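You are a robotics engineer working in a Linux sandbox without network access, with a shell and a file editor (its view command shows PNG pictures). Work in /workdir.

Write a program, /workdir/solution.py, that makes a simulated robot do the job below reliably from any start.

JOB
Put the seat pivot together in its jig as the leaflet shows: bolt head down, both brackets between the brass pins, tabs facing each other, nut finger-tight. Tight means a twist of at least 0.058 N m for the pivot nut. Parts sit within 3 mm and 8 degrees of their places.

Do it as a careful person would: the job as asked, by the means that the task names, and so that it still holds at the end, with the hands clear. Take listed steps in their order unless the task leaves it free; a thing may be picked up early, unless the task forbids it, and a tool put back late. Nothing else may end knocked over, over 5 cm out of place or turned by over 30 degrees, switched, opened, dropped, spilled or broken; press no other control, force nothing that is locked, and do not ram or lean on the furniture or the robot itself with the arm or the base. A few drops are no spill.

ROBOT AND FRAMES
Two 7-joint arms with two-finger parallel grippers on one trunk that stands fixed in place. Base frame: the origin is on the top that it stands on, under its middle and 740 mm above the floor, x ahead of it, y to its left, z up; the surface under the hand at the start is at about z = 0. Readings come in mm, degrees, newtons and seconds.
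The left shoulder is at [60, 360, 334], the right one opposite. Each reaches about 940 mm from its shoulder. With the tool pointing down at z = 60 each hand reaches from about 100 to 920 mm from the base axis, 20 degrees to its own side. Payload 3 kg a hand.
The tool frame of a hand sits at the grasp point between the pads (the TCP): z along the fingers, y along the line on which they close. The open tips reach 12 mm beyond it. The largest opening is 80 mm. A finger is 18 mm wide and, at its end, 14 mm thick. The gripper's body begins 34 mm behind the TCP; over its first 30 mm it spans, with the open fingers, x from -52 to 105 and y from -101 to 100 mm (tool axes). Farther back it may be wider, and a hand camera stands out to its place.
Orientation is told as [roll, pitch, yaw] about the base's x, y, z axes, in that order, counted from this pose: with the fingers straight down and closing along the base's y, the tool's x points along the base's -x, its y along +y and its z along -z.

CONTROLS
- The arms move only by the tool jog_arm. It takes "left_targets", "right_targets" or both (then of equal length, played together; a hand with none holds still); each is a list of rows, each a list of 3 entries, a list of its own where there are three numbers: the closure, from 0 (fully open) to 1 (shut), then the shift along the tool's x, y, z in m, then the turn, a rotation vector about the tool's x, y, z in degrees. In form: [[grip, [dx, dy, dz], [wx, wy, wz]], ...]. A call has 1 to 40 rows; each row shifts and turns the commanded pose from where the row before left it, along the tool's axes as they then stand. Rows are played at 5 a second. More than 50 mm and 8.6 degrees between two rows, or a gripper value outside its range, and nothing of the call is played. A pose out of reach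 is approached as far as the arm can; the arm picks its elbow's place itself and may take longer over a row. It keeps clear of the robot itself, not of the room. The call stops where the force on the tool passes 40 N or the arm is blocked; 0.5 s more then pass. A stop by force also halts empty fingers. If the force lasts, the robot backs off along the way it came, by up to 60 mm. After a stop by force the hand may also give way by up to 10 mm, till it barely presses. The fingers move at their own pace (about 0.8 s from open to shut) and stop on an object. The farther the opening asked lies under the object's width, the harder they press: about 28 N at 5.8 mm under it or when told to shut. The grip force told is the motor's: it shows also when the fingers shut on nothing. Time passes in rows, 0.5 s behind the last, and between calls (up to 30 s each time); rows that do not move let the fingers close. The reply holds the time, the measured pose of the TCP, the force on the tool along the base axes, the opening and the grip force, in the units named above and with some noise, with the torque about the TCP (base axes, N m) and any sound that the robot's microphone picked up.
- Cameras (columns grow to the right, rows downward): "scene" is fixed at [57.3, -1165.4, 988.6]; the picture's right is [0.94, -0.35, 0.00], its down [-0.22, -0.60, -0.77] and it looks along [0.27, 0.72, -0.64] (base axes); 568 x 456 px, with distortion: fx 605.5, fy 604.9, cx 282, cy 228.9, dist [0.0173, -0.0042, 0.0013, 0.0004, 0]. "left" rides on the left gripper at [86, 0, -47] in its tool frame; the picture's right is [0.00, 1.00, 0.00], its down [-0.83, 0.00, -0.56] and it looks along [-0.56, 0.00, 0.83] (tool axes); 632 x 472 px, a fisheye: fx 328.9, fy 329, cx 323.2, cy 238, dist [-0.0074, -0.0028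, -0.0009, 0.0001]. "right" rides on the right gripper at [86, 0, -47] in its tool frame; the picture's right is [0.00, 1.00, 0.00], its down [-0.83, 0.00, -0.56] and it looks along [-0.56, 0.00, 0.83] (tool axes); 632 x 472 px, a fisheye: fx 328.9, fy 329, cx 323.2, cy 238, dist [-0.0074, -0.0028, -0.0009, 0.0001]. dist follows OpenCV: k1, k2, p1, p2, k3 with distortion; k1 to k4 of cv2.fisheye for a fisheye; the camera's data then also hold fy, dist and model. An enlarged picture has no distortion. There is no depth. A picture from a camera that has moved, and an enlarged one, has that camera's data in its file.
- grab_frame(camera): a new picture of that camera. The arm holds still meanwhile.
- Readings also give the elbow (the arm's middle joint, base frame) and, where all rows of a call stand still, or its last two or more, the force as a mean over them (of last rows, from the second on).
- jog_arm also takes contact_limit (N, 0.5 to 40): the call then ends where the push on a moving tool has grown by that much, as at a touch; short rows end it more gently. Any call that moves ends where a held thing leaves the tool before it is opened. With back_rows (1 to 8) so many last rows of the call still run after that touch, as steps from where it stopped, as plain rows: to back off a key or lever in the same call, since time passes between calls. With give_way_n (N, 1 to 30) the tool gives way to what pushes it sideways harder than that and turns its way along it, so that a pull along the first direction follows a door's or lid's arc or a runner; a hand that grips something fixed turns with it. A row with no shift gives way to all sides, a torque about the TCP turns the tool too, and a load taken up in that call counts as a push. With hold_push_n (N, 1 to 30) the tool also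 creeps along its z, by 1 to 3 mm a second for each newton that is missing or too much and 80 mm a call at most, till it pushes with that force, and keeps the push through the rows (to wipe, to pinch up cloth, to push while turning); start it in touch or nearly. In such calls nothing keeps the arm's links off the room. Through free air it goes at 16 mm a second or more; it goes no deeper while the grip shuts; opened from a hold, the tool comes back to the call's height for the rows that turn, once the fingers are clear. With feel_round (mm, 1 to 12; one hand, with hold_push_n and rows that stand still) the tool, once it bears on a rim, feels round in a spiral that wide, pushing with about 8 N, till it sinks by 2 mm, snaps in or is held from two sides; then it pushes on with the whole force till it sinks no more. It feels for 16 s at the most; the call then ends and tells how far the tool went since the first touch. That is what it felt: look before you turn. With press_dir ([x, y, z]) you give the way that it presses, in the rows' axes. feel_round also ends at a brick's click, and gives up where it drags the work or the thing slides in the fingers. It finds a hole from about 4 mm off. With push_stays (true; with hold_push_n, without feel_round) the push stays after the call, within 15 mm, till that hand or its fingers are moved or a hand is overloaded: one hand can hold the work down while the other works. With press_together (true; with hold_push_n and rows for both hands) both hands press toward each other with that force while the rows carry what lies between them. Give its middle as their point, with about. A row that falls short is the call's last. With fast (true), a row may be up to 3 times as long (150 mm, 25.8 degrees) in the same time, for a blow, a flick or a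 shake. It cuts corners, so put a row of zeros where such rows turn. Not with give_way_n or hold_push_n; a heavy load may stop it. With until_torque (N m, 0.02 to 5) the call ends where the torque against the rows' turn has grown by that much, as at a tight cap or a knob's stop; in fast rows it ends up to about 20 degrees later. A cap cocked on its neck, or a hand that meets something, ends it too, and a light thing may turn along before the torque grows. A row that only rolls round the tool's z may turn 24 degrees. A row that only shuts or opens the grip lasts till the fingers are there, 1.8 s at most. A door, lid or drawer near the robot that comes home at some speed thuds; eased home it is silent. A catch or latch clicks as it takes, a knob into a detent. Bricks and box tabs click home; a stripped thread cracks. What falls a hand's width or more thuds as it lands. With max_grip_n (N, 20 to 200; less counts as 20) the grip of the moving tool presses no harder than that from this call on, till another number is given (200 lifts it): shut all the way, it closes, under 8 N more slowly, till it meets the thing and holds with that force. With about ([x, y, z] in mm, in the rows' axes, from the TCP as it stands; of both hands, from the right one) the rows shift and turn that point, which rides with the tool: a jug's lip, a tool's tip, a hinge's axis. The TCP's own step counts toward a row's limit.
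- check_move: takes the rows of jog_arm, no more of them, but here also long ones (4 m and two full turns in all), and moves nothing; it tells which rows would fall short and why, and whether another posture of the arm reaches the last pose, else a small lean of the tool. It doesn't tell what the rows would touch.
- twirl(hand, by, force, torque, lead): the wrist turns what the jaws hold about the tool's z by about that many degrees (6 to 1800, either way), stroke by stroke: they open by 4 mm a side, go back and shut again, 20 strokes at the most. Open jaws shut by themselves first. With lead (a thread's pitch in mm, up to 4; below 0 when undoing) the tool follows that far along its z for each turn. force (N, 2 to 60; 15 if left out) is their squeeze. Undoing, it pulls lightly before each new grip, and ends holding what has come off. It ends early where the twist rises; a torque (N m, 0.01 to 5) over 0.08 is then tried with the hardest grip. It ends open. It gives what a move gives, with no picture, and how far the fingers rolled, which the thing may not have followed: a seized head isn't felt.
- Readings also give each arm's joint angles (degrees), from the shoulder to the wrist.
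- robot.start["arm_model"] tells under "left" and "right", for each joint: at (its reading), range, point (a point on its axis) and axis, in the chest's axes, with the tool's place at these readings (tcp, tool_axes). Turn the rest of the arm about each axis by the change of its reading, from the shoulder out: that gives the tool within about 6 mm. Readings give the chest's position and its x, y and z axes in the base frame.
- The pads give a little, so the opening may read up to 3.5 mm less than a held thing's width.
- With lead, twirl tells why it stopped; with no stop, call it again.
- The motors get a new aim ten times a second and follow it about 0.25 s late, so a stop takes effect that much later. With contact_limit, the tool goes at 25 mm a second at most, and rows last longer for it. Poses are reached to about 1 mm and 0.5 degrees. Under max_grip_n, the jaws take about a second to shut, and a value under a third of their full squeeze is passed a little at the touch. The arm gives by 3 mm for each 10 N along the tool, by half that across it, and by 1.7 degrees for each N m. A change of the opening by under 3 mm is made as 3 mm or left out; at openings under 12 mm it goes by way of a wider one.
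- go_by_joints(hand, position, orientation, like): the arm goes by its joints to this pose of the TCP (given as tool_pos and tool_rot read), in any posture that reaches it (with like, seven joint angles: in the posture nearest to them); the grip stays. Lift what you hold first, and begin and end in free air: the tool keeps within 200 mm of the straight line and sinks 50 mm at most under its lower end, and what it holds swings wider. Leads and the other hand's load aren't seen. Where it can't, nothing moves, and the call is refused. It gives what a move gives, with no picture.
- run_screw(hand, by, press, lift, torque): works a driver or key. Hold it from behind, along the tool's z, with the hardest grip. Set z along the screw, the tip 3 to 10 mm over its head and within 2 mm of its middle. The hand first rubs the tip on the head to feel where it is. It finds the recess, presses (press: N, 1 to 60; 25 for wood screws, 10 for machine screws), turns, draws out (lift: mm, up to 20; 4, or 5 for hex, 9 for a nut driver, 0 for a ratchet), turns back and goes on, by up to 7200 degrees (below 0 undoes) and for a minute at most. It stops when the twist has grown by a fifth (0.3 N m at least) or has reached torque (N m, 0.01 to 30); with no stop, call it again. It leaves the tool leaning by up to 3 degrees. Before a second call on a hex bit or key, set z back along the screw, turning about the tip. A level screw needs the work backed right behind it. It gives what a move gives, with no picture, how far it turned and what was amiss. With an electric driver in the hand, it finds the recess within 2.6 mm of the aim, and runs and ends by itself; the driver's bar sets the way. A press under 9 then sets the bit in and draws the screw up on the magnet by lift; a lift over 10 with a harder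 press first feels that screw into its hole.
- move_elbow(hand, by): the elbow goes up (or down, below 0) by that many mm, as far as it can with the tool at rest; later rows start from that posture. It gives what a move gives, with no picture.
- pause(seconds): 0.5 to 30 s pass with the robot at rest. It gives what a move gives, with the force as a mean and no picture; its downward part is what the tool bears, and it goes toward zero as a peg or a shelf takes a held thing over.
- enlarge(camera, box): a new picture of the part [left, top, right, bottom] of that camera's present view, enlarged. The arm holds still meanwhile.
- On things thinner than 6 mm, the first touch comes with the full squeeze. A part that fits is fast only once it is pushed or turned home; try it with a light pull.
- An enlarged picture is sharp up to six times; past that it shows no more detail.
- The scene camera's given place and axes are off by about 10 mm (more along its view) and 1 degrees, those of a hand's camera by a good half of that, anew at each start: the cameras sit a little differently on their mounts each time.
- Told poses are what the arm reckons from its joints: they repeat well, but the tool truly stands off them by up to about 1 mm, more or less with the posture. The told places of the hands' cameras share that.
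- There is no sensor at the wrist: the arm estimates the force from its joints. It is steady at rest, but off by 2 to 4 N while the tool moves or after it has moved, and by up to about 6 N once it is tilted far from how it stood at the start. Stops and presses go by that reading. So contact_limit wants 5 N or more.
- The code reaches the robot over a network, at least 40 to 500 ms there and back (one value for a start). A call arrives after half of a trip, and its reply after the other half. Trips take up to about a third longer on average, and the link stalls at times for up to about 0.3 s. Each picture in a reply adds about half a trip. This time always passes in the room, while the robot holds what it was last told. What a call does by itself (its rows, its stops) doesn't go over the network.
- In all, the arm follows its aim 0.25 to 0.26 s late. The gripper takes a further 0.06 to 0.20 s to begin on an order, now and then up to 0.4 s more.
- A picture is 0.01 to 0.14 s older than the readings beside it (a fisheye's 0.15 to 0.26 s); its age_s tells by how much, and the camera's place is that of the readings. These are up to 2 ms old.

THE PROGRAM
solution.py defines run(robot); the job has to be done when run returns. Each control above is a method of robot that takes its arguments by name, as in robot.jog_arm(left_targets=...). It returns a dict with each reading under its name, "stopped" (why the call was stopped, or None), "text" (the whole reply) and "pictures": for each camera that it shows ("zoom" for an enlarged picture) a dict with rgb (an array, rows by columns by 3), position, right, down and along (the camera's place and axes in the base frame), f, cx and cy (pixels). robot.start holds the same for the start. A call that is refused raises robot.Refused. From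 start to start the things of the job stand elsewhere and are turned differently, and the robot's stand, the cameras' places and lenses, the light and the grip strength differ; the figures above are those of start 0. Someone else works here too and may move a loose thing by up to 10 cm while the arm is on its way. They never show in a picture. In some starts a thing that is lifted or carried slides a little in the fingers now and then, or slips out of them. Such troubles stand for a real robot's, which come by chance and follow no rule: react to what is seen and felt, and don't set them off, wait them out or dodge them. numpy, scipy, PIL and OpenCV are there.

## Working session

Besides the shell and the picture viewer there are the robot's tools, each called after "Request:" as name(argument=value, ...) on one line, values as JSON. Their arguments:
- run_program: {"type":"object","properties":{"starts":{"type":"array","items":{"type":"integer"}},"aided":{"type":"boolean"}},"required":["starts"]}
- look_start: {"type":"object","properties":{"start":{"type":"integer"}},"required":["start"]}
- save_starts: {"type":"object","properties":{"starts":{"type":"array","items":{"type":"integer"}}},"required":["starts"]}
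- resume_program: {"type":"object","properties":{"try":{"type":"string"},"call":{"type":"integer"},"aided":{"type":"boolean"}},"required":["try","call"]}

Start 0 reads:
clock: 0.0
left_tool_pos: [513.7, 420.7, 323.5]
left_tool_rot: [0.0, 0.0, 0.0]
left_wrist_force: [0.0, 0.0, 0.0]
left_wrist_torque: [0.0, 0.0, 0.0]
left_finger_gap: 80.0
left_finger_force: 0.1
left_joint angles: [-7.9, -14.8, 0.2, 136.3, 0.1, 58.5, -7.7]
left_elbow: [59.1, 358.9, 661.0]
right_tool_pos: [561.7, -59.9, 343.7]
right_tool_rot: [0.0, 0.0, 0.0]
right_wrist_force: [0.0, 0.0, 0.0]
right_wrist_torque: [0.0, 0.0, 0.0]
right_finger_gap: 80.0
right_finger_force: 0.1
right_joint angles: [26.2, 5.8, 4.9, 109.4, -0.5, 64.7, 31.3]
right_elbow: [159.0, -303.1, 639.9]
chest position: [0.1, -0.1, 334.0]
chest axes: [[1.0, 0.0, 0.0], [0.0, 1.0, 0.0], [0.0, 0.0, 1.0]]
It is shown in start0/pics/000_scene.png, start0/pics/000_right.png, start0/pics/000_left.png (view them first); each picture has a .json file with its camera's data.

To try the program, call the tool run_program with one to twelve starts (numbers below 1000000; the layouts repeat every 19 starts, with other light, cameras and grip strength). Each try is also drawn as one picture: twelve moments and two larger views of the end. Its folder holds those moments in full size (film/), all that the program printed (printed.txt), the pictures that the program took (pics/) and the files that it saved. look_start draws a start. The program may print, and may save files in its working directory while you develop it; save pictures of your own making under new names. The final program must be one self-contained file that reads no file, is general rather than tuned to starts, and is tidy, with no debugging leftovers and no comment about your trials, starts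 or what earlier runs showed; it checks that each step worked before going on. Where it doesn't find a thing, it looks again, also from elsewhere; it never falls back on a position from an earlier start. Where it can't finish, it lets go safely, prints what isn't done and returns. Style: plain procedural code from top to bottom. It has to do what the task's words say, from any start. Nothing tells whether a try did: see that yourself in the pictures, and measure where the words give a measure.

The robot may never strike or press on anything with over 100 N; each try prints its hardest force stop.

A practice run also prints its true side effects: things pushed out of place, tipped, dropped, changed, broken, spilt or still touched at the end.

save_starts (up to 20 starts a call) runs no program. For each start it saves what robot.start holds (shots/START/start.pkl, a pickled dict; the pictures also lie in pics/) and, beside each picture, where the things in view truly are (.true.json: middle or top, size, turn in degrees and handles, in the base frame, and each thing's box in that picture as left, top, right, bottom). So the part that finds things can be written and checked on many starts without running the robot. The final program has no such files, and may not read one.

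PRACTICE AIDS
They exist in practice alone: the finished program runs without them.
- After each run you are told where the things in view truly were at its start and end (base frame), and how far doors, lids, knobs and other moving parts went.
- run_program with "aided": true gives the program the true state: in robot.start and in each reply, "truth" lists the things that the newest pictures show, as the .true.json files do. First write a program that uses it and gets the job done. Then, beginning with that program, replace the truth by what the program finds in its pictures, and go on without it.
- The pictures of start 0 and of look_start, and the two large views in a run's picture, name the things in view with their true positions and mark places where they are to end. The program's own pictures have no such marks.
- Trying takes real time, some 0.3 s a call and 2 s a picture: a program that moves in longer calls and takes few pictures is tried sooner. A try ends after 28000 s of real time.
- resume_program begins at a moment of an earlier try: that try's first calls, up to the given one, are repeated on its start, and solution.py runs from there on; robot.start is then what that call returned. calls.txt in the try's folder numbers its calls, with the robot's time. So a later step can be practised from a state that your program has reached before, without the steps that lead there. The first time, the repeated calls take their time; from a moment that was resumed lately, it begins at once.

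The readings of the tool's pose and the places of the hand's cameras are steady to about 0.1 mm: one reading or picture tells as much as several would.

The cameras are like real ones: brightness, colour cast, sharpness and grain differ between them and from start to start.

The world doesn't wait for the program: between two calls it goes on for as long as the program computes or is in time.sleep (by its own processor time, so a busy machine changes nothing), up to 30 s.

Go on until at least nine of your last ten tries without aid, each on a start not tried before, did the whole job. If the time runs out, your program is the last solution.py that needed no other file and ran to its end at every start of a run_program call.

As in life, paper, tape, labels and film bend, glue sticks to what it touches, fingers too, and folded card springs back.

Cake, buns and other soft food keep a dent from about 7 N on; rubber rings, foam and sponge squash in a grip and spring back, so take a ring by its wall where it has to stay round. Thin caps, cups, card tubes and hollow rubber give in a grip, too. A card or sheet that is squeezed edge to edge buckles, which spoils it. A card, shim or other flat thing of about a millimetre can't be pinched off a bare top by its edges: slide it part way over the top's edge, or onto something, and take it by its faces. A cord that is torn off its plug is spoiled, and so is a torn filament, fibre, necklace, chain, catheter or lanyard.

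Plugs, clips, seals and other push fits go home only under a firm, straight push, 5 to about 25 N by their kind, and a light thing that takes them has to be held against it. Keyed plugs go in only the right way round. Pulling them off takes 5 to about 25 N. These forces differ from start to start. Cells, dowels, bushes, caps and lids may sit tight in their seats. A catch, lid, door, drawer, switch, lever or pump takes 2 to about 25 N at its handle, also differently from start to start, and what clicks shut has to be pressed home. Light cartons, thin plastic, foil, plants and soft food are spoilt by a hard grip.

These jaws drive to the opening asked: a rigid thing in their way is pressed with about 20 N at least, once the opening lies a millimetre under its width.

```bash
cd /workdir; ls -laR . | head -50; cat start0/pics/*.json; nproc; free -g; python3 -c "import cv2, scipy, numpy; print(cv2.__version__, scipy.__version__, numpy.__version__)"
```

```text
.:
total 16
drwxr-xr-x  4 agent agent 4096 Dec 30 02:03 .
drwxr-xr-x 22 root  root  4096 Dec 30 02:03 ..
drwxr-xr-x  2 agent agent 4096 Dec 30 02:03 pics
drwxr-xr-x  3 agent agent 4096 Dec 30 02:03 start0

./pics:
total 8
drwxr-xr-x 2 agent agent 4096 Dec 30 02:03 .
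drwxr-xr-x 4 agent agent 4096 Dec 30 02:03 ..

./start0:
total 12
drwxr-xr-x 3 agent agent 4096 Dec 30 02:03 .
drwxr-xr-x 4 agent agent 4096 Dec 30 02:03 ..
drwxr-xr-x 2 agent agent 4096 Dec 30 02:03 pics

./start0/pics:
total 1180
drwxr-xr-x 2 agent agent   4096 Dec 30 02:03 .
drwxr-xr-x 3 agent agent   4096 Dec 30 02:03 ..
-rw-r--r-- 1 agent agent    272 Jan  1  1970 000_left.json
-rw-r--r-- 1 agent agent 437901 Jan  1  1970 000_left.png
-rw-r--r-- 1 agent agent    269 Jan  1  1970 000_right.json
-rw-r--r-- 1 agent agent 382689 Jan  1  1970 000_right.png
-rw-r--r-- 1 agent agent    274 Jan  1  1970 000_scene.json
-rw-r--r-- 1 agent agent 361511 Jan  1  1970 000_scene.png
{"position": [428.0, 421.4, 372.0], "right": [0.0007, 1.0, -0.0003], "down": [0.8268, -0.0004, 0.5625], "along": [0.5625, -0.0007, -0.8268], "f": 328.9, "cx": 323.2, "cy": 238.0, "fy": 329.0, "dist": [-0.0074, -0.0028, -0.0009, 0.0001], "model": "fisheye", "age_s": 0.216}{"position": [476.0, -60.4, 392.2], "right": [0.0009, 1.0, 0.0004], "down": [0.8267, -0.001, 0.5626], "along": [0.5626, -0.0002, -0.8267], "f": 328.9, "cx": 323.2, "cy": 238.0, "fy": 329.0, "dist": [-0.0074, -0.0028, -0.0009, 0.0001], "model": "fisheye", "age_s": 0.22}{"position": [57.3, -1165.4, 988.6], "right": [0.9369, -0.3497, 0.0], "down": [-0.2237, -0.5993, -0.7686], "along": [0.2688, 0.7201, -0.6397], "f": 605.5, "cx": 282.0, "cy": 228.9, "fy": 604.9, "dist": [0.0173, -0.0042, 0.0013, 0.0004, 0], "model": "radial", "age_s": 0.111}2
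               total        used        free      shared  buff/cache   available
Mem:               3           0           3           0           0           3
Swap:              0           0           0
4.12.0 1.16.1 2.3.5
```

View /workdir/start0/pics/000_scene.png

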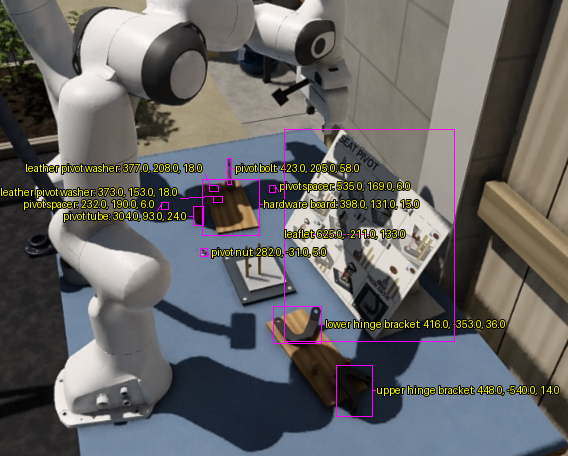

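View /workdir/start0/pics/000_right.png

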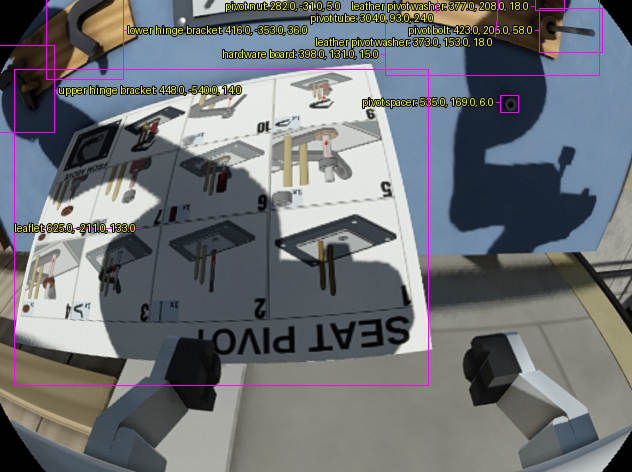

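View /workdir/start0/pics/000_left.png

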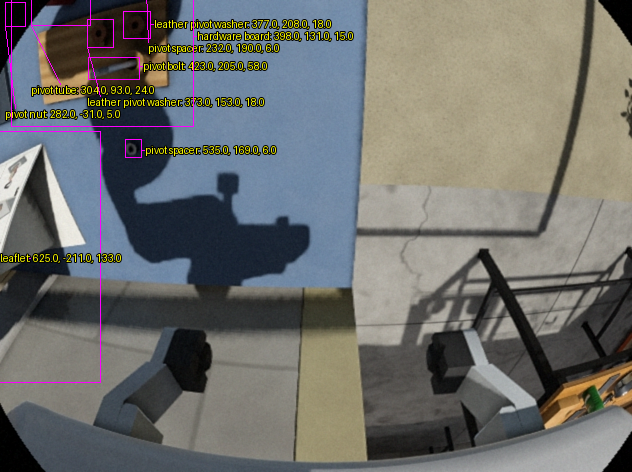

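Request:
save_starts(starts=[0,1,2,3,4,5,6,7,8,9,10,11,12,13,14,15,16,17,18])

```text
shots/0: start.pkl, pics/000_scene.true.json, pics/000_right.true.json, pics/000_left.true.json
shots/1: start.pkl, pics/000_scene.true.json, pics/000_right.true.json, pics/000_left.true.json
shots/2: start.pkl, pics/000_scene.true.json, pics/000_right.true.json, pics/000_left.true.json
shots/3: start.pkl, pics/000_scene.true.json, pics/000_right.true.json, pics/000_left.true.json
shots/4: start.pkl, pics/000_scene.true.json, pics/000_right.true.json, pics/000_left.true.json
shots/5: start.pkl, pics/000_scene.true.json, pics/000_right.true.json, pics/000_left.true.json
shots/6: start.pkl, pics/000_scene.true.json, pics/000_right.true.json, pics/000_left.true.json
shots/7: start.pkl, pics/000_scene.true.json, pics/000_right.true.json, pics/000_left.true.json
shots/8: start.pkl, pics/000_scene.true.json, pics/000_right.true.json, pics/000_left.true.json
shots/9: start.pkl, pics/000_scene.true.json, pics/000_right.true.json, pics/000_left.true.json
shots/10: start.pkl, pics/000_scene.true.json, pics/000_right.true.json, pics/000_left.true.json
shots/11: start.pkl, pics/000_scene.true.json, pics/000_right.true.json, pics/000_left.true.json
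shots/12: start.pkl, pics/000_scene.true.json, pics/000_right.true.json, pics/000_left.true.json
shots/13: start.pkl, pics/000_scene.true.json, pics/000_right.true.json, pics/000_left.true.json
shots/14: start.pkl, pics/000_scene.true.json, pics/000_right.true.json, pics/000_left.true.json
shots/15: start.pkl, pics/000_scene.true.json, pics/000_right.true.json, pics/000_left.true.json
shots/16: start.pkl, pics/000_scene.true.json, pics/000_right.true.json, pics/000_left.true.json
shots/17: start.pkl, pics/000_scene.true.json, pics/000_right.true.json, pics/000_left.true.json
shots/18: start.pkl, pics/000_scene.true.json, pics/000_right.true.json, pics/000_left.true.json
```

```bash
cd /workdir; ls shots/0 shots/0/pics; cat shots/0/pics/000_scene.true.json; echo; python3 -c "
import pickle
d=pickle.load(open('shots/0/start.pkl','rb'))
for k,v in d.items():
    if k=='pictures':
        for c,p in v.items(): print(c,{a:(b.shape if a=='rgb' else b) for a,b in p.items()})
    else: print(k,':',v)
"
```

```text
shots/0:
pics
start.pkl

shots/0/pics:
000_left.json
000_left.png
000_left.true.json
000_right.json
000_right.png
000_right.true.json
000_scene.json
000_scene.png
000_scene.true.json
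{"time_s": 0.0, "things": [{"name": "pivot bolt", "centre": [423.0, 205.0, 58.0], "size": [15.0, 13.0, 100.0], "yaw": -94.0, "tilt": 0, "foot_top_z": [8.0, 108.0], "box": [227, 158, 231, 184]}, {"name": "lower hinge bracket", "centre": [416.0, -353.0, 36.0], "size": [87.0, 96.0, 32.0], "yaw": -80.0, "tilt": 0, "foot_top_z": [20.0, 52.0], "box": [273, 306, 321, 343]}, {"name": "leather pivot washer", "centre": [377.0, 208.0, 18.0], "size": [24.0, 24.0, 4.0], "yaw": -94.0, "tilt": 0, "foot_top_z": [16.0, 21.0], "box": [209, 185, 218, 191]}, {"name": "pivot spacer", "centre": [535.0, 169.0, 6.0], "size": [18.0, 18.0, 11.0], "yaw": 146.0, "tilt": 0, "foot_top_z": [0.0, 11.0], "box": [269, 185, 275, 192]}, {"name": "pivot tube", "centre": [304.0, 93.0, 24.0], "size": [22.0, 22.0, 48.0], "yaw": -1.0, "tilt": 0, "foot_top_z": [0.0, 48.0], "box": [193, 206, 203, 225]}, {"name": "pivot spacer", "centre": [232.0, 190.0, 6.0], "size": [18.0, 18.0, 11.0], "yaw": -70.0, "tilt": 0, "foot_top_z": [0.0, 11.0], "box": [161, 202, 168, 209]}, {"name": "leather pivot washer", "centre": [373.0, 153.0, 18.0], "size": [24.0, 24.0, 4.0], "yaw": -94.0, "tilt": 0, "foot_top_z": [16.0, 21.0], "box": [213, 196, 222, 202]}, {"name": "upper hinge bracket", "centre": [448.0, -540.0, 14.0], "size": [87.0, 96.0, 32.0], "yaw": 157.0, "tilt": 30, "foot_top_z": [-24.0, 53.0], "box": [336, 365, 372, 416]}, {"name": "pivot nut", "centre": [282.0, -31.0, 5.0], "size": [17.0, 17.0, 9.0], "yaw": 153.0, "tilt": 0, "foot_top_z": [0.0, 9.0], "box": [200, 248, 207, 256]}, {"name": "leaflet", "centre": [625.0, -211.0, 133.0], "size": [420.0, 193.0, 265.0], "yaw": -83.0, "tilt": 0, "foot_top_z": [0.0, 265.0], "box": [284, 129, 454, 341]}, {"name": "hardware board", "centre": [398.0, 131.0, 15.0], "size": [220.0, 110.0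, 30.0], "yaw": -94.0, "tilt": 0, "foot_top_z": [0.0, 30.0], "box": [202, 179, 259, 235]}]}
stopped : None
text : clock: 0.0
left_tool_pos: [513.7, 420.7, 323.5]
left_tool_rot: [0.0, 0.0, 0.0]
left_wrist_force: [0.0, 0.0, 0.0]
left_wrist_torque: [0.0, 0.0, 0.0]
left_finger_gap: 80.0
left_finger_force: 0.1
left_joint angles: [-7.9, -14.8, 0.2, 136.3, 0.1, 58.5, -7.7]
left_elbow: [59.1, 358.9, 661.0]
right_tool_pos: [561.7, -59.9, 343.7]
right_tool_rot: [0.0, 0.0, 0.0]
right_wrist_force: [0.0, 0.0, 0.0]
right_wrist_torque: [0.0, 0.0, 0.0]
right_finger_gap: 80.0
right_finger_force: 0.1
right_joint angles: [26.2, 5.8, 4.9, 109.4, -0.5, 64.7, 31.3]
right_elbow: [159.0, -303.1, 639.9]
chest position: [0.1, -0.1, 334.0]
chest axes: [[1.0, 0.0, 0.0], [0.0, 1.0, 0.0], [0.0, 0.0, 1.0]]
clock : 0.0
left_tool_pos : [513.7, 420.7, 323.5]
left_tool_rot : [0.0, 0.0, 0.0]
left_wrist_force : [0.0, 0.0, 0.0]
left_wrist_torque : [0.0, 0.0, 0.0]
left_finger_gap : 80.0
left_finger_force : 0.1
left_joint angles : [-7.9, -14.8, 0.2, 136.3, 0.1, 58.5, -7.7]
left_elbow : [59.1, 358.9, 661.0]
right_tool_pos : [561.7, -59.9, 343.7]
right_tool_rot : [0.0, 0.0, 0.0]
right_wrist_force : [0.0, 0.0, 0.0]
right_wrist_torque : [0.0, 0.0, 0.0]
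right_finger_gap : 80.0
right_finger_force : 0.1
right_joint angles : [26.2, 5.8, 4.9, 109.4, -0.5, 64.7, 31.3]
right_elbow : [159.0, -303.1, 639.9]
chest position : [0.1, -0.1, 334.0]
chest axes : [[1.0, 0.0, 0.0], [0.0, 1.0, 0.0], [0.0, 0.0, 1.0]]
scene {'position': array([   57.3, -1165.4,   988.6]), 'right': array([ 0.9369, -0.3497,  0.    ]), 'down': array([-0.2237, -0.5993, -0.7686]), 'along': array([ 0.2688,  0.7201, -0.6397]), 'f': 605.5, 'cx': 282.0, 'cy': 228.9, 'fy': 604.9, 'dist': array([ 0.0173, -0.0042,  0.0013,  0.0004,  0.    ]), 'model': 'radial', 'age_s': 0.111, 'rgb': (456, 568, 3)}
right {'position': array([476. , -60.4, 392.2]), 'right': array([9.e-04, 1.e+00, 4.e-04]), 'down': array([ 0.8267, -0.001 ,  0.5626]), 'along': array([ 5.626e-01, -2.000e-04, -8.267e-01]), 'f': 328.9, 'cx': 323.2, 'cy': 238.0, 'fy': 329.0, 'dist': array([-0.0074, -0.0028, -0.0009,  0.0001]), 'model': 'fisheye', 'age_s': 0.22, 'rgb': (472, 632, 3)}
left {'position': array([428. , 421.4, 372. ]), 'right': array([ 7.e-04,  1.e+00, -3.e-04]), 'down': array([ 8.268e-01, -4.000e-04,  5.625e-01]), 'along': array([ 5.625e-01, -7.000e-04, -8.268e-01]), 'f': 328.9, 'cx': 323.2, 'cy': 238.0, 'fy': 329.0, 'dist': array([-0.0074, -0.0028, -0.0009,  0.0001]), 'model': 'fisheye', 'age_s': 0.216, 'rgb': (472, 632, 3)}
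arm_model : {'left': {'at': [-7.9, -14.82, 0.25, 136.26, 0.07, 58.55, -7.69], 'range': [[-164.0, 164.0], [-99.0, 99.0], [-164.0, 164.0], [6.0, 174.0], [-164.0, 164.0], [-33.0, 179.0], [-209.0, 119.0]], 'point': [[60.0, 360.0, 0.0], [60.0, 360.0, 0.0], [-20.1, 348.9, 305.5], [59.0, 359.5, 326.6], [426.3, 409.0, 196.7], [426.3, 409.0, 196.7], [513.5, 420.8, 89.7]], 'axis': [[0.0, 0.0, -1.0], [-0.1374, 0.9905, 0.0], [0.2534, 0.0351, -0.9667], [-0.1332, 0.9911, 0.0011], [-0.8455, -0.1142, 0.5216], [-0.1339, 0.991, 0.0001], [-0.0002, -0.0001, 1.0]], 'slides': [False, False, False, False, False, False, False], 'tcp': [513.6, 420.8, -10.3], 'tool_axes': [[-1.0, -0.0001, -0.0002], [-0.0001, 1.0, 0.0001], [0.0002, 0.0001, -1.0]]}, 'right': {'at': [26.17, 5.84, 4.87, 109.43, -0.52, 64.72, 31.25], 'range': [[-164.0, 164.0], [-99.0, 99.0], [-164.0, 164.0], [6.0, 174.0], [-164.0, 164.0], [-33.0, 179.0], [-209.0, 119.0]], 'point': [[60.0, -360.0, 0.0], [60.0, -360.0, 0.0], [88.9, -345.8, 314.4], [159.2, -303.5, 306.0], [486.6, -105.7, 216.8], [486.6, -105.7, 216.8], [561.9, -60.0, 109.9]], 'axis': [[0.0, 0.0, 1.0], [-0.441, 0.8975, 0.0], [0.0914, 0.0449, 0.9948], [-0.5152, 0.857, 0.0086], [0.7732, 0.4692, -0.4266], [-0.5186, 0.855, 0.0004], [0.0002, 0.0006, -1.0]], 'slides': [False, False, False, False, False, False, False], 'tcp': [561.9, -60.0, 9.9], 'tool_axes': [[-1.0, 0.0003, -0.0002], [0.0003, 1.0, 0.0006], [0.0002, 0.0006, -1.0]]}}
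```

```bash
cd /workdir; mkdir -p v; python3 -c "
import pickle,numpy as np
from PIL import Image
ims=[pickle.load(open(f'shots/{i}/start.pkl','rb'))['pictures']['scene']['rgb'] for i in range(19)]
print([i.shape for i in ims])
for k in range(0,19,6):
    W=Image.new('RGB',(568*3,456*2))
    for j,im in enumerate(ims[k:k+6]): W.paste(Image.fromarray(im),((j%3)*568,(j//3)*456))
    W.save(f'v/scenes{k}.png')
"
```

```text
[(456, 568, 3), (456, 568, 3), (456, 568, 3), (456, 568, 3), (456, 568, 3), (456, 568, 3), (456, 568, 3), (456, 568, 3), (456, 568, 3), (456, 568, 3), (456, 568, 3), (456, 568, 3), (456, 568, 3), (456, 568, 3), (456, 568, 3), (456, 568, 3), (456, 568, 3), (456, 568, 3), (456, 568, 3)]
```

View /workdir/v/scenes0.png

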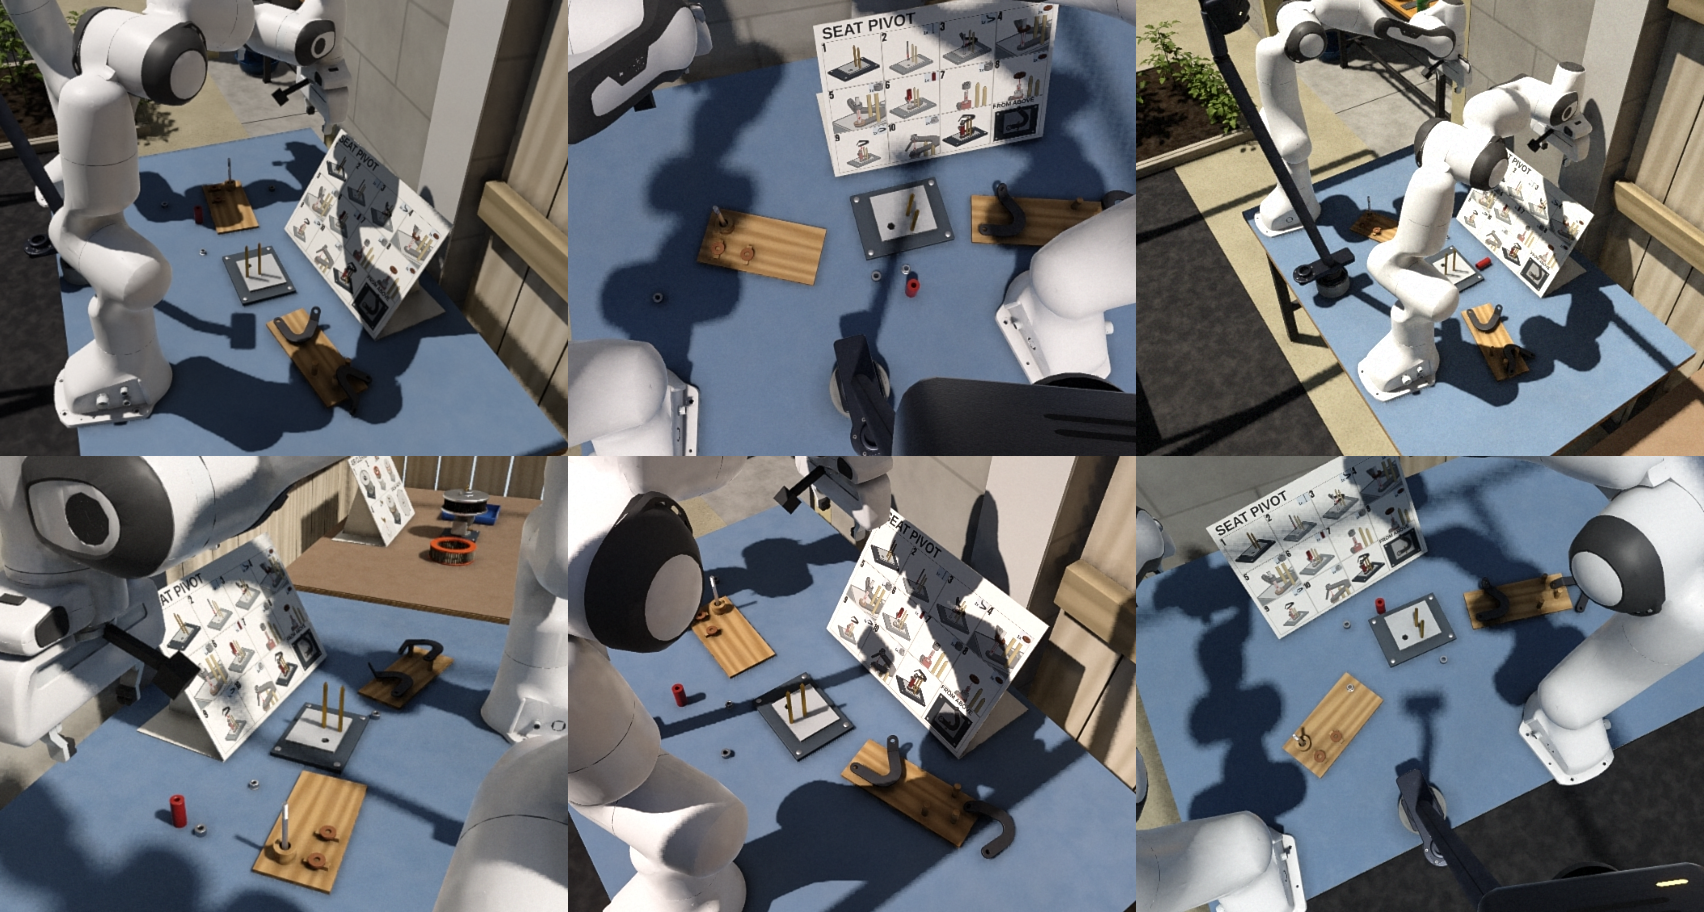

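View /workdir/v/scenes6.png

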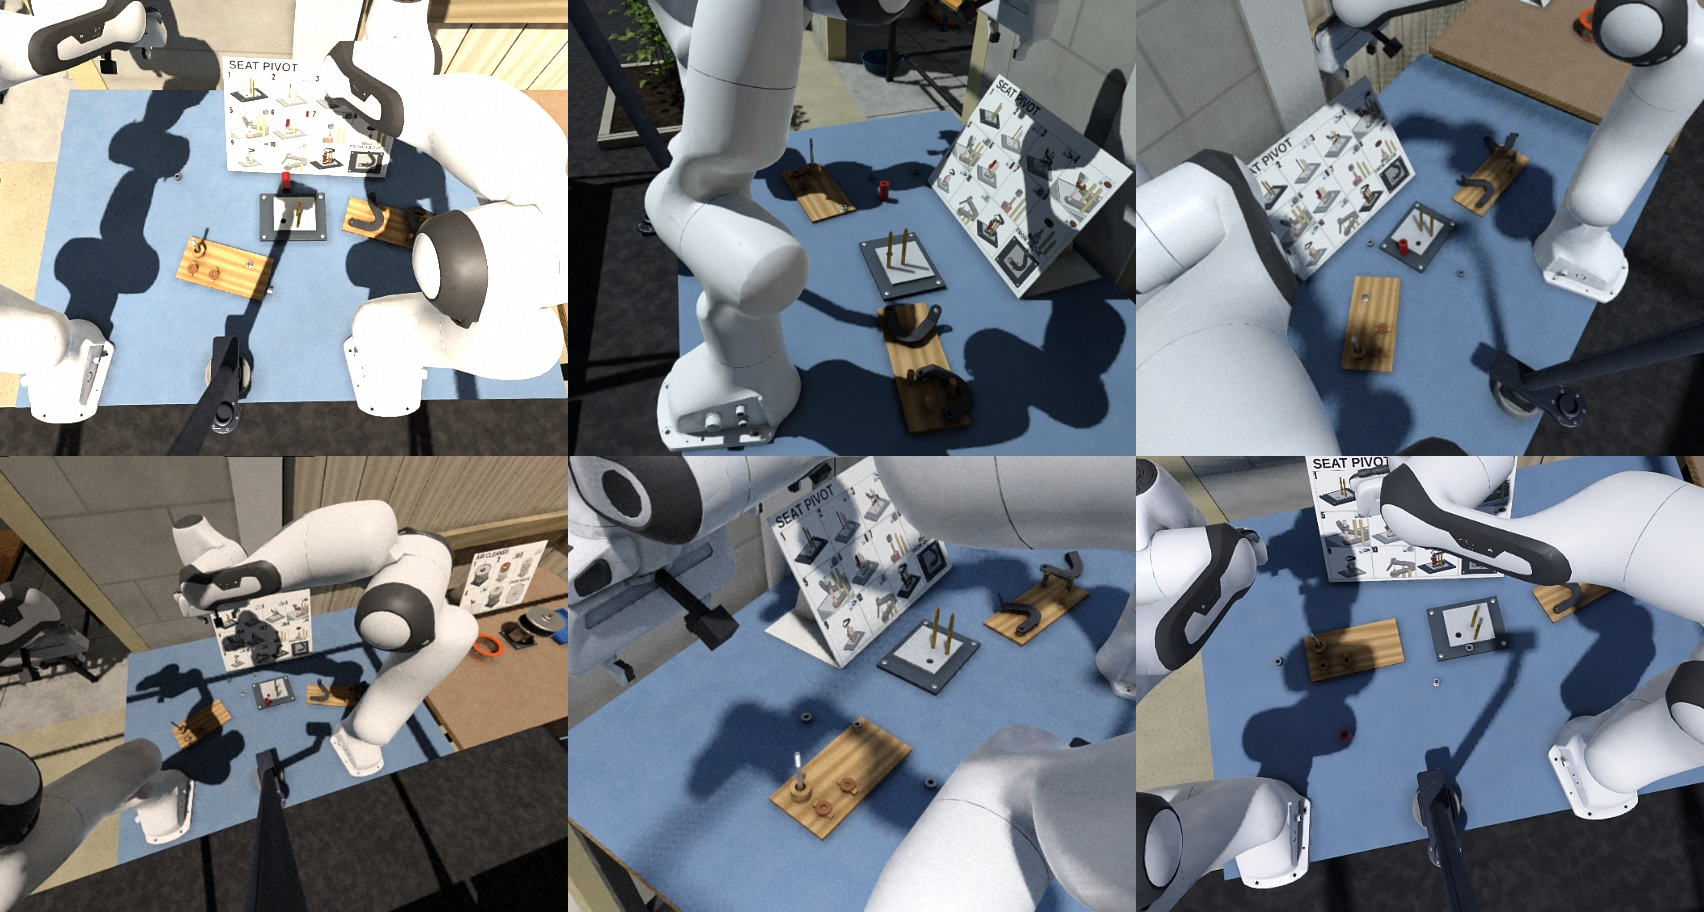

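```bash
cd /workdir; python3 -c "
import json,pickle
for i in range(19):
    T={}
    for c in ['scene','left','right']:
        for t in json.load(open(f'shots/{i}/pics/000_{c}.true.json'))['things']:
            T[(t['name'],tuple(t['centre']))]=t
    d=pickle.load(open(f'shots/{i}/start.pkl','rb'))
    print('--',i,d['left_tool_pos'],d['right_tool_pos'],d['left_tool_rot'],d['right_tool_rot'],d['pictures']['scene']['position'], d['chest position'])
    for k in sorted(T):
        t=T[k]; print('   ',t['name'],t['centre'],t['size'],t['yaw'],t['tilt'])
" | head -150
```

```text
-- 0 [513.7, 420.7, 323.5] [561.7, -59.9, 343.7] [0.0, 0.0, 0.0] [0.0, 0.0, 0.0] [   57.3 -1165.4   988.6] [0.1, -0.1, 334.0]
    hardware board [398.0, 131.0, 15.0] [220.0, 110.0, 30.0] -94.0 0
    leaflet [625.0, -211.0, 133.0] [420.0, 193.0, 265.0] -83.0 0
    leather pivot washer [373.0, 153.0, 18.0] [24.0, 24.0, 4.0] -94.0 0
    leather pivot washer [377.0, 208.0, 18.0] [24.0, 24.0, 4.0] -94.0 0
    lower hinge bracket [416.0, -353.0, 36.0] [87.0, 96.0, 32.0] -80.0 0
    pivot bolt [423.0, 205.0, 58.0] [15.0, 13.0, 100.0] -94.0 0
    pivot nut [282.0, -31.0, 5.0] [17.0, 17.0, 9.0] 153.0 0
    pivot spacer [232.0, 190.0, 6.0] [18.0, 18.0, 11.0] -70.0 0
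    pivot spacer [535.0, 169.0, 6.0] [18.0, 18.0, 11.0] 146.0 0
    pivot tube [304.0, 93.0, 24.0] [22.0, 22.0, 48.0] -1.0 0
    upper hinge bracket [448.0, -540.0, 14.0] [87.0, 96.0, 32.0] 157.0 30
-- 1 [486.4, 198.5, 315.3] [519.7, -197.2, 375.3] [0.0, 0.0, 0.0] [0.0, 0.0, 0.0] [ -95.4   34.7 1082.3] [-0.2, -0.1, 333.9]
    hardware board [294.0, 110.0, 15.0] [220.0, 110.0, 30.0] -116.0 0
    leaflet [487.0, -266.0, 133.0] [420.0, 193.0, 265.0] -92.0 0
    leather pivot washer [280.0, 140.0, 18.0] [24.0, 24.0, 4.0] -116.0 0
    leather pivot washer [303.0, 189.0, 18.0] [24.0, 24.0, 4.0] -116.0 0
    lower hinge bracket [246.0, -337.0, 36.0] [87.0, 96.0, 32.0] -107.0 0
    pivot bolt [345.0, 169.0, 58.0] [15.0, 13.0, 100.0] -116.0 0
    pivot nut [187.0, -136.0, 5.0] [17.0, 17.0, 9.0] 7.0 0
    pivot spacer [186.0, -79.0, 6.0] [18.0, 18.0, 11.0] -89.0 0
    pivot spacer [241.0, 311.0, 6.0] [18.0, 18.0, 11.0] 7.0 0
    pivot tube [144.0, -134.0, 24.0] [22.0, 22.0, 48.0] -67.0 0
    upper hinge bracket [189.0, -561.0, 4.0] [87.0, 96.0, 32.0] 49.0 17
-- 2 [621.9, 277.5, 357.8] [668.5, -187.0, 342.2] [0.0, 0.0, 0.0] [0.0, 0.0, 0.0] [ -437.5 -1141.9  1424.8] [-0.0, -0.0, 334.0]
    leaflet [586.0, -179.0, 133.0] [420.0, 193.0, 265.0] -89.0 0
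    leather pivot washer [199.0, 164.0, 18.0] [24.0, 24.0, 4.0] -63.0 0
    leather pivot washer [224.0, 115.0, 18.0] [24.0, 24.0, 4.0] -63.0 0
    lower hinge bracket [307.0, -368.0, 36.0] [87.0, 96.0, 32.0] -103.0 0
    pivot bolt [240.0, 185.0, 58.0] [15.0, 13.0, 100.0] -63.0 0
    pivot nut [409.0, -27.0, 5.0] [17.0, 17.0, 9.0] -131.0 0
    pivot spacer [310.0, 97.0, 14.0] [18.0, 18.0, 11.0] 8.0 0
    pivot spacer [392.0, 38.0, 6.0] [18.0, 18.0, 11.0] 79.0 0
    pivot tube [432.0, -191.0, 11.0] [22.0, 22.0, 48.0] -87.0 90
    upper hinge bracket [285.0, -521.0, 10.0] [87.0, 96.0, 32.0] 118.0 20
-- 3 [443.5, 321.7, 337.0] [584.1, -200.7, 339.8] [0.0, 0.1, 0.1] [0.0, -0.1, 0.0] [107.6 657.  639.9] [0.1, 0.0, 334.2]
    hardware board [319.0, 58.0, 15.0] [220.0, 110.0, 30.0] -87.0 0
    leaflet [591.0, -241.0, 133.0] [420.0, 193.0, 265.0] -95.0 0
    leather pivot washer [289.0, 132.0, 18.0] [24.0, 24.0, 4.0] -87.0 0
    leather pivot washer [292.0, 77.0, 18.0] [24.0, 24.0, 4.0] -87.0 0
    lower hinge bracket [318.0, -361.0, 36.0] [87.0, 96.0, 32.0] -105.0 0
    pivot bolt [335.0, 134.0, 58.0] [15.0, 13.0, 100.0] -87.0 0
    pivot nut [441.0, 12.0, 5.0] [17.0, 17.0, 9.0] -9.0 0
    pivot spacer [312.0, -254.0, 6.0] [18.0, 18.0, 11.0] 118.0 0
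    pivot spacer [470.0, 135.0, 6.0] [18.0, 18.0, 11.0] 179.0 0
    pivot tube [509.0, 130.0, 24.0] [22.0, 22.0, 48.0] 135.0 0
    upper hinge bracket [283.0, -486.0, 31.0] [87.0, 96.0, 32.0] -105.0 0
-- 4 [524.6, 272.1, 392.6] [510.9, -112.0, 392.5] [0.1, -0.1, 0.0] [-0.1, 0.0, 0.1] [  64.9 -755.2  947.5] [-0.2, -0.1, 334.2]
    hardware board [370.0, 120.0, 15.0] [220.0, 110.0, 30.0] -90.0 0
    leaflet [658.0, -198.0, 133.0] [420.0, 193.0, 265.0] -89.0 0
    leather pivot washer [344.0, 140.0, 18.0] [24.0, 24.0, 4.0] -90.0 0
    leather pivot washer [344.0, 195.0, 18.0] [24.0, 24.0, 4.0] -90.0 0
    lower hinge bracket [440.0, -341.0, 36.0] [87.0, 96.0, 32.0] -71.0 0
    pivot bolt [390.0, 195.0, 58.0] [15.0, 13.0, 100.0] -90.0 0
    pivot nut [280.0, -49.0, 5.0] [17.0, 17.0, 9.0] 56.0 0
    pivot spacer [220.0, -149.0, 6.0] [18.0, 18.0, 11.0] 80.0 0
    pivot spacer [432.0, 292.0, 6.0] [18.0, 18.0, 11.0] -171.0 0
    pivot tube [208.0, 12.0, 24.0] [22.0, 22.0, 48.0] -71.0 0
    upper hinge bracket [513.0, -537.0, 8.0] [87.0, 96.0, 32.0] -1.0 22
-- 5 [581.7, 310.4, 292.8] [594.4, -218.2, 380.7] [0.0, 0.0, 0.0] [0.1, 0.0, 0.1] [ -30.1   36.7 1134.1] [0.0, -0.1, 334.1]
    leaflet [621.0, -56.0, 133.0] [420.0, 193.0, 265.0] -81.0 0
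    leather pivot washer [196.0, 153.0, 18.0] [24.0, 24.0, 4.0] -62.0 0
    leather pivot washer [221.0, 104.0, 18.0] [24.0, 24.0, 4.0] -62.0 0
    lower hinge bracket [370.0, -349.0, 36.0] [87.0, 96.0, 32.0] -102.0 0
    pivot bolt [236.0, 174.0, 58.0] [15.0, 13.0, 100.0] -62.0 0
    pivot nut [313.0, 33.0, 13.0] [17.0, 17.0, 9.0] -140.0 0
    pivot spacer [285.0, -189.0, 6.0] [18.0, 18.0, 11.0] -171.0 0
    pivot spacer [460.0, -20.0, 6.0] [18.0, 18.0, 11.0] 132.0 0
    pivot tube [462.0, -109.0, 24.0] [22.0, 22.0, 48.0] 0.0 0
    upper hinge bracket [314.0, -536.0, 8.0] [87.0, 96.0, 32.0] -50.0 22
-- 6 [652.6, 215.2, 298.3] [532.4, -302.8, 293.7] [0.0, 0.0, 0.0] [0.0, 0.1, 0.1] [ -34.6  -96.7 1083.8] [-0.0, -0.1, 334.0]
    bracket rest [359.0, -410.0, 21.0] [245.0, 95.0, 42.0] -107.0 0
    leaflet [604.0, -200.0, 133.0] [420.0, 193.0, 265.0] -93.0 0
    leather pivot washer [231.0, 42.0, 18.0] [24.0, 24.0, 4.0] -106.0 0
    leather pivot washer [247.0, 94.0, 18.0] [24.0, 24.0, 4.0] -106.0 0
    lower hinge bracket [389.0, -347.0, 36.0] [87.0, 96.0, 32.0] -107.0 0
    pivot bolt [291.0, 81.0, 58.0] [15.0, 13.0, 100.0] -106.0 0
    pivot nut [258.0, -45.0, 13.0] [17.0, 17.0, 9.0] -106.0 0
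    pivot spacer [191.0, -95.0, 9.0] [18.0, 18.0, 11.0] -17.0 90
    pivot spacer [501.0, 147.0, 6.0] [18.0, 18.0, 11.0] -3.0 0
    pivot tube [484.0, -139.0, 11.0] [22.0, 22.0, 48.0] 90.0 90
    upper hinge bracket [360.0, -476.0, 7.0] [87.0, 96.0, 32.0] 60.0 21
-- 7 [516.2, 370.9, 355.2] [621.3, -16.3, 388.5] [0.0, 0.0, 0.0] [0.0, 0.0, 0.1] [  73.8 -826.   727.1] [0.2, 0.1, 334.1]
    leaflet [661.0, -92.0, 133.0] [420.0, 193.0, 265.0] -88.0 0
    leather pivot washer [239.0, 217.0, 18.0] [24.0, 24.0, 4.0] -81.0 0
    leather pivot washer [248.0, 163.0, 18.0] [24.0, 24.0, 4.0] -81.0 0
    lower hinge bracket [351.0, -316.0, 36.0] [87.0, 96.0, 32.0] -97.0 0
    pivot bolt [284.0, 225.0, 58.0] [15.0, 13.0, 100.0] -81.0 0
    pivot nut [320.0, 53.0, 13.0] [17.0, 17.0, 9.0] 39.0 0
    pivot spacer [426.0, 165.0, 6.0] [18.0, 18.0, 11.0] -161.0 0
    pivot spacer [545.0, 157.0, 6.0] [18.0, 18.0, 11.0] 107.0 0
    pivot tube [427.0, 74.0, 24.0] [22.0, 22.0, 48.0] -155.0 0
    upper hinge bracket [343.0, -449.0, 11.0] [87.0, 96.0, 32.0] 27.0 25
-- 8 [511.2, 221.7, 373.0] [598.0, -300.3, 380.3] [0.0, 0.1, 0.1] [0.0, 0.0, 0.0] [ 57.1 276.1 969.9] [-0.2, 0.0, 334.1]
    hardware board [347.0, 43.0, 15.0] [220.0, 110.0, 30.0] -60.0 0
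    leaflet [618.0, -166.0, 133.0] [420.0, 193.0, 265.0] -96.0 0
    leather pivot washer [287.0, 95.0, 18.0] [24.0, 24.0, 4.0] -60.0 0
    leather pivot washer [314.0, 47.0, 18.0] [24.0, 24.0, 4.0] -60.0 0
    lower hinge bracket [333.0, -399.0, 36.0] [87.0, 96.0, 32.0] -94.0 0
    pivot bolt [327.0, 118.0, 58.0] [15.0, 13.0, 100.0] -60.0 0
    pivot nut [395.0, 7.0, 13.0] [17.0, 17.0, 9.0] -60.0 0
    pivot spacer [241.0, -171.0, 6.0] [18.0, 18.0, 11.0] 10.0 0
    pivot spacer [475.0, -119.0, 6.0] [18.0, 18.0, 11.0] -55.0 0
    pivot tube [388.0, -142.0, 34.0] [22.0, 22.0, 48.0] 124.0 0
    upper hinge bracket [352.0, -608.0, 6.0] [87.0, 96.0, 32.0] 152.0 16
-- 9 [420.8, 481.5, 359.3] [484.4, 28.0, 346.1] [0.0, 0.0, 0.0] [0.0, 0.0, 0.0] [-90.8 -21.7 881.9] [0.0, -0.0, 334.1]
    hardware board [276.0, 215.0, 15.0] [220.0, 110.0, 30.0] -69.0 0
    leaflet [586.0, -138.0, 133.0] [420.0, 193.0, 265.0] -93.0 0
    leather pivot washer [225.0, 275.0, 18.0] [24.0, 24.0, 4.0] -69.0 0
    leather pivot washer [245.0, 224.0, 18.0] [24.0, 24.0, 4.0] -69.0 0
    lower hinge bracket [276.0, -300.0, 36.0] [87.0, 96.0, 32.0] -110.0 0
    pivot bolt [267.0, 292.0, 58.0] [15.0, 13.0, 100.0] -69.0 0
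    pivot nut [367.0, 27.0, 5.0] [17.0, 17.0, 9.0] -98.0 0
    pivot spacer [447.0, -45.0, 6.0] [18.0, 18.0, 11.0] -77.0 0
    pivot spacer [449.0, 75.0, 6.0] [18.0, 18.0, 11.0] -135.0 0
    pivot tube [283.0, -64.0, 34.0] [22.0, 22.0, 48.0] -60.0 0
    upper hinge bracket [216.0, -498.0, 7.0] [87.0, 96.0, 32.0] 112.0 12
-- 10 [415.1, 375.1, 384.1] [634.5, -34.8, 307.0] [0.0, 0.0, 0.0] [-0.1, 0.0, -0.1] [ -5.6 640.  781. ] [-0.1, 0.1, 333.9]
    hardware board [349.0, 167.0, 15.0] [220.0, 110.0, 30.0] -94.0 0
    leaflet [595.0, -234.0, 133.0] [420.0, 193.0, 265.0] -90.0 0
    leather pivot washer [325.0, 188.0, 18.0] [24.0, 24.0, 4.0] -94.0 0
    leather pivot washer [328.0, 243.0, 18.0] [24.0, 24.0, 4.0] -94.0 0
    lower hinge bracket [302.0, -348.0, 36.0] [87.0, 96.0, 32.0] -100.0 0
    pivot bolt [374.0, 240.0, 58.0] [15.0, 13.0, 100.0] -94.0 0
    pivot nut [387.0, 78.0, 13.0] [17.0, 17.0, 9.0] -59.0 0
    pivot spacer [228.0, 104.0, 6.0] [18.0, 18.0, 11.0] 14.0 0
    pivot spacer [470.0, 112.0, 6.0] [18.0, 18.0, 11.0] -23.0 0
    pivot tube [126.0, 158.0, 24.0] [22.0, 22.0, 48.0] 177.0 0
    upper hinge bracket [299.0, -603.0, 3.0] [87.0, 96.0, 32.0] -176.0 17
-- 11 [480.5, 305.2, 294.9] [480.6, -66.1, 381.0] [0.0, 0.0, 0.0] [0.0, 0.0, 0.0] [  18.3   15.  1148.1] [0.1, 0.1, 333.9]
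    hardware board [387.0, 115.0, 15.0] [220.0, 110.0, 30.0] -89.0 0
    leaflet [626.0, -78.0, 133.0] [420.0, 193.0, 265.0] -100.0 0
    leather pivot washer [360.0, 190.0, 18.0] [24.0, 24.0, 4.0] -89.0 0
    leather pivot washer [361.0, 135.0, 18.0] [24.0, 24.0, 4.0] -89.0 0
    lower hinge bracket [429.0, -387.0, 36.0] [87.0, 96.0, 32.0] -72.0 0
    pivot bolt [406.0, 190.0, 58.0] [15.0, 13.0, 100.0] -89.0 0
    pivot nut [273.0, -58.0, 5.0] [17.0, 17.0, 9.0] -156.0 0
    pivot spacer [334.0, -148.0, 16.0] [18.0, 18.0, 11.0] 147.0 0
    pivot spacer [393.0, 292.0, 6.0] [18.0, 18.0, 11.0] 129.0 0
    pivot tube [188.0, 164.0, 24.0] [22.0, 22.0, 48.0] 40.0 0
    upper hinge bracket [489.0, -514.0, 26.0] [87.0, 96.0, 32.0] -103.0 28
-- 12 [618.0, 322.2, 340.6] [519.7, -183.1, 365.3] [0.0, 0.0, 0.0] [0.0, 0.0, 0.0] [ -57.8   70.7 1081. ] [0.1, 0.0, 333.9]
    leaflet [611.0, -97.0, 133.0] [420.0, 193.0, 265.0] -81.0 0
    leather pivot washer [279.0, 198.0, 18.0] [24.0, 24.0, 4.0] -59.0 0
    leather pivot washer [307.0, 151.0, 18.0] [24.0, 24.0, 4.0] -59.0 0
    lower hinge bracket [233.0, -251.0, 36.0] [87.0, 96.0, 32.0] -68.0 0
    pivot bolt [318.0, 221.0, 58.0] [15.0, 13.0, 100.0] -59.0 0
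    pivot nut [279.0, -66.0, 5.0] [17.0, 17.0, 9.0] 146.0 0
    pivot spacer [286.0, -145.0, 6.0] [18.0, 18.0, 11.0] -38.0 0
    pivot spacer [419.0, -271.0, 6.0] [18.0, 18.0, 11.0] 57.0 0
```

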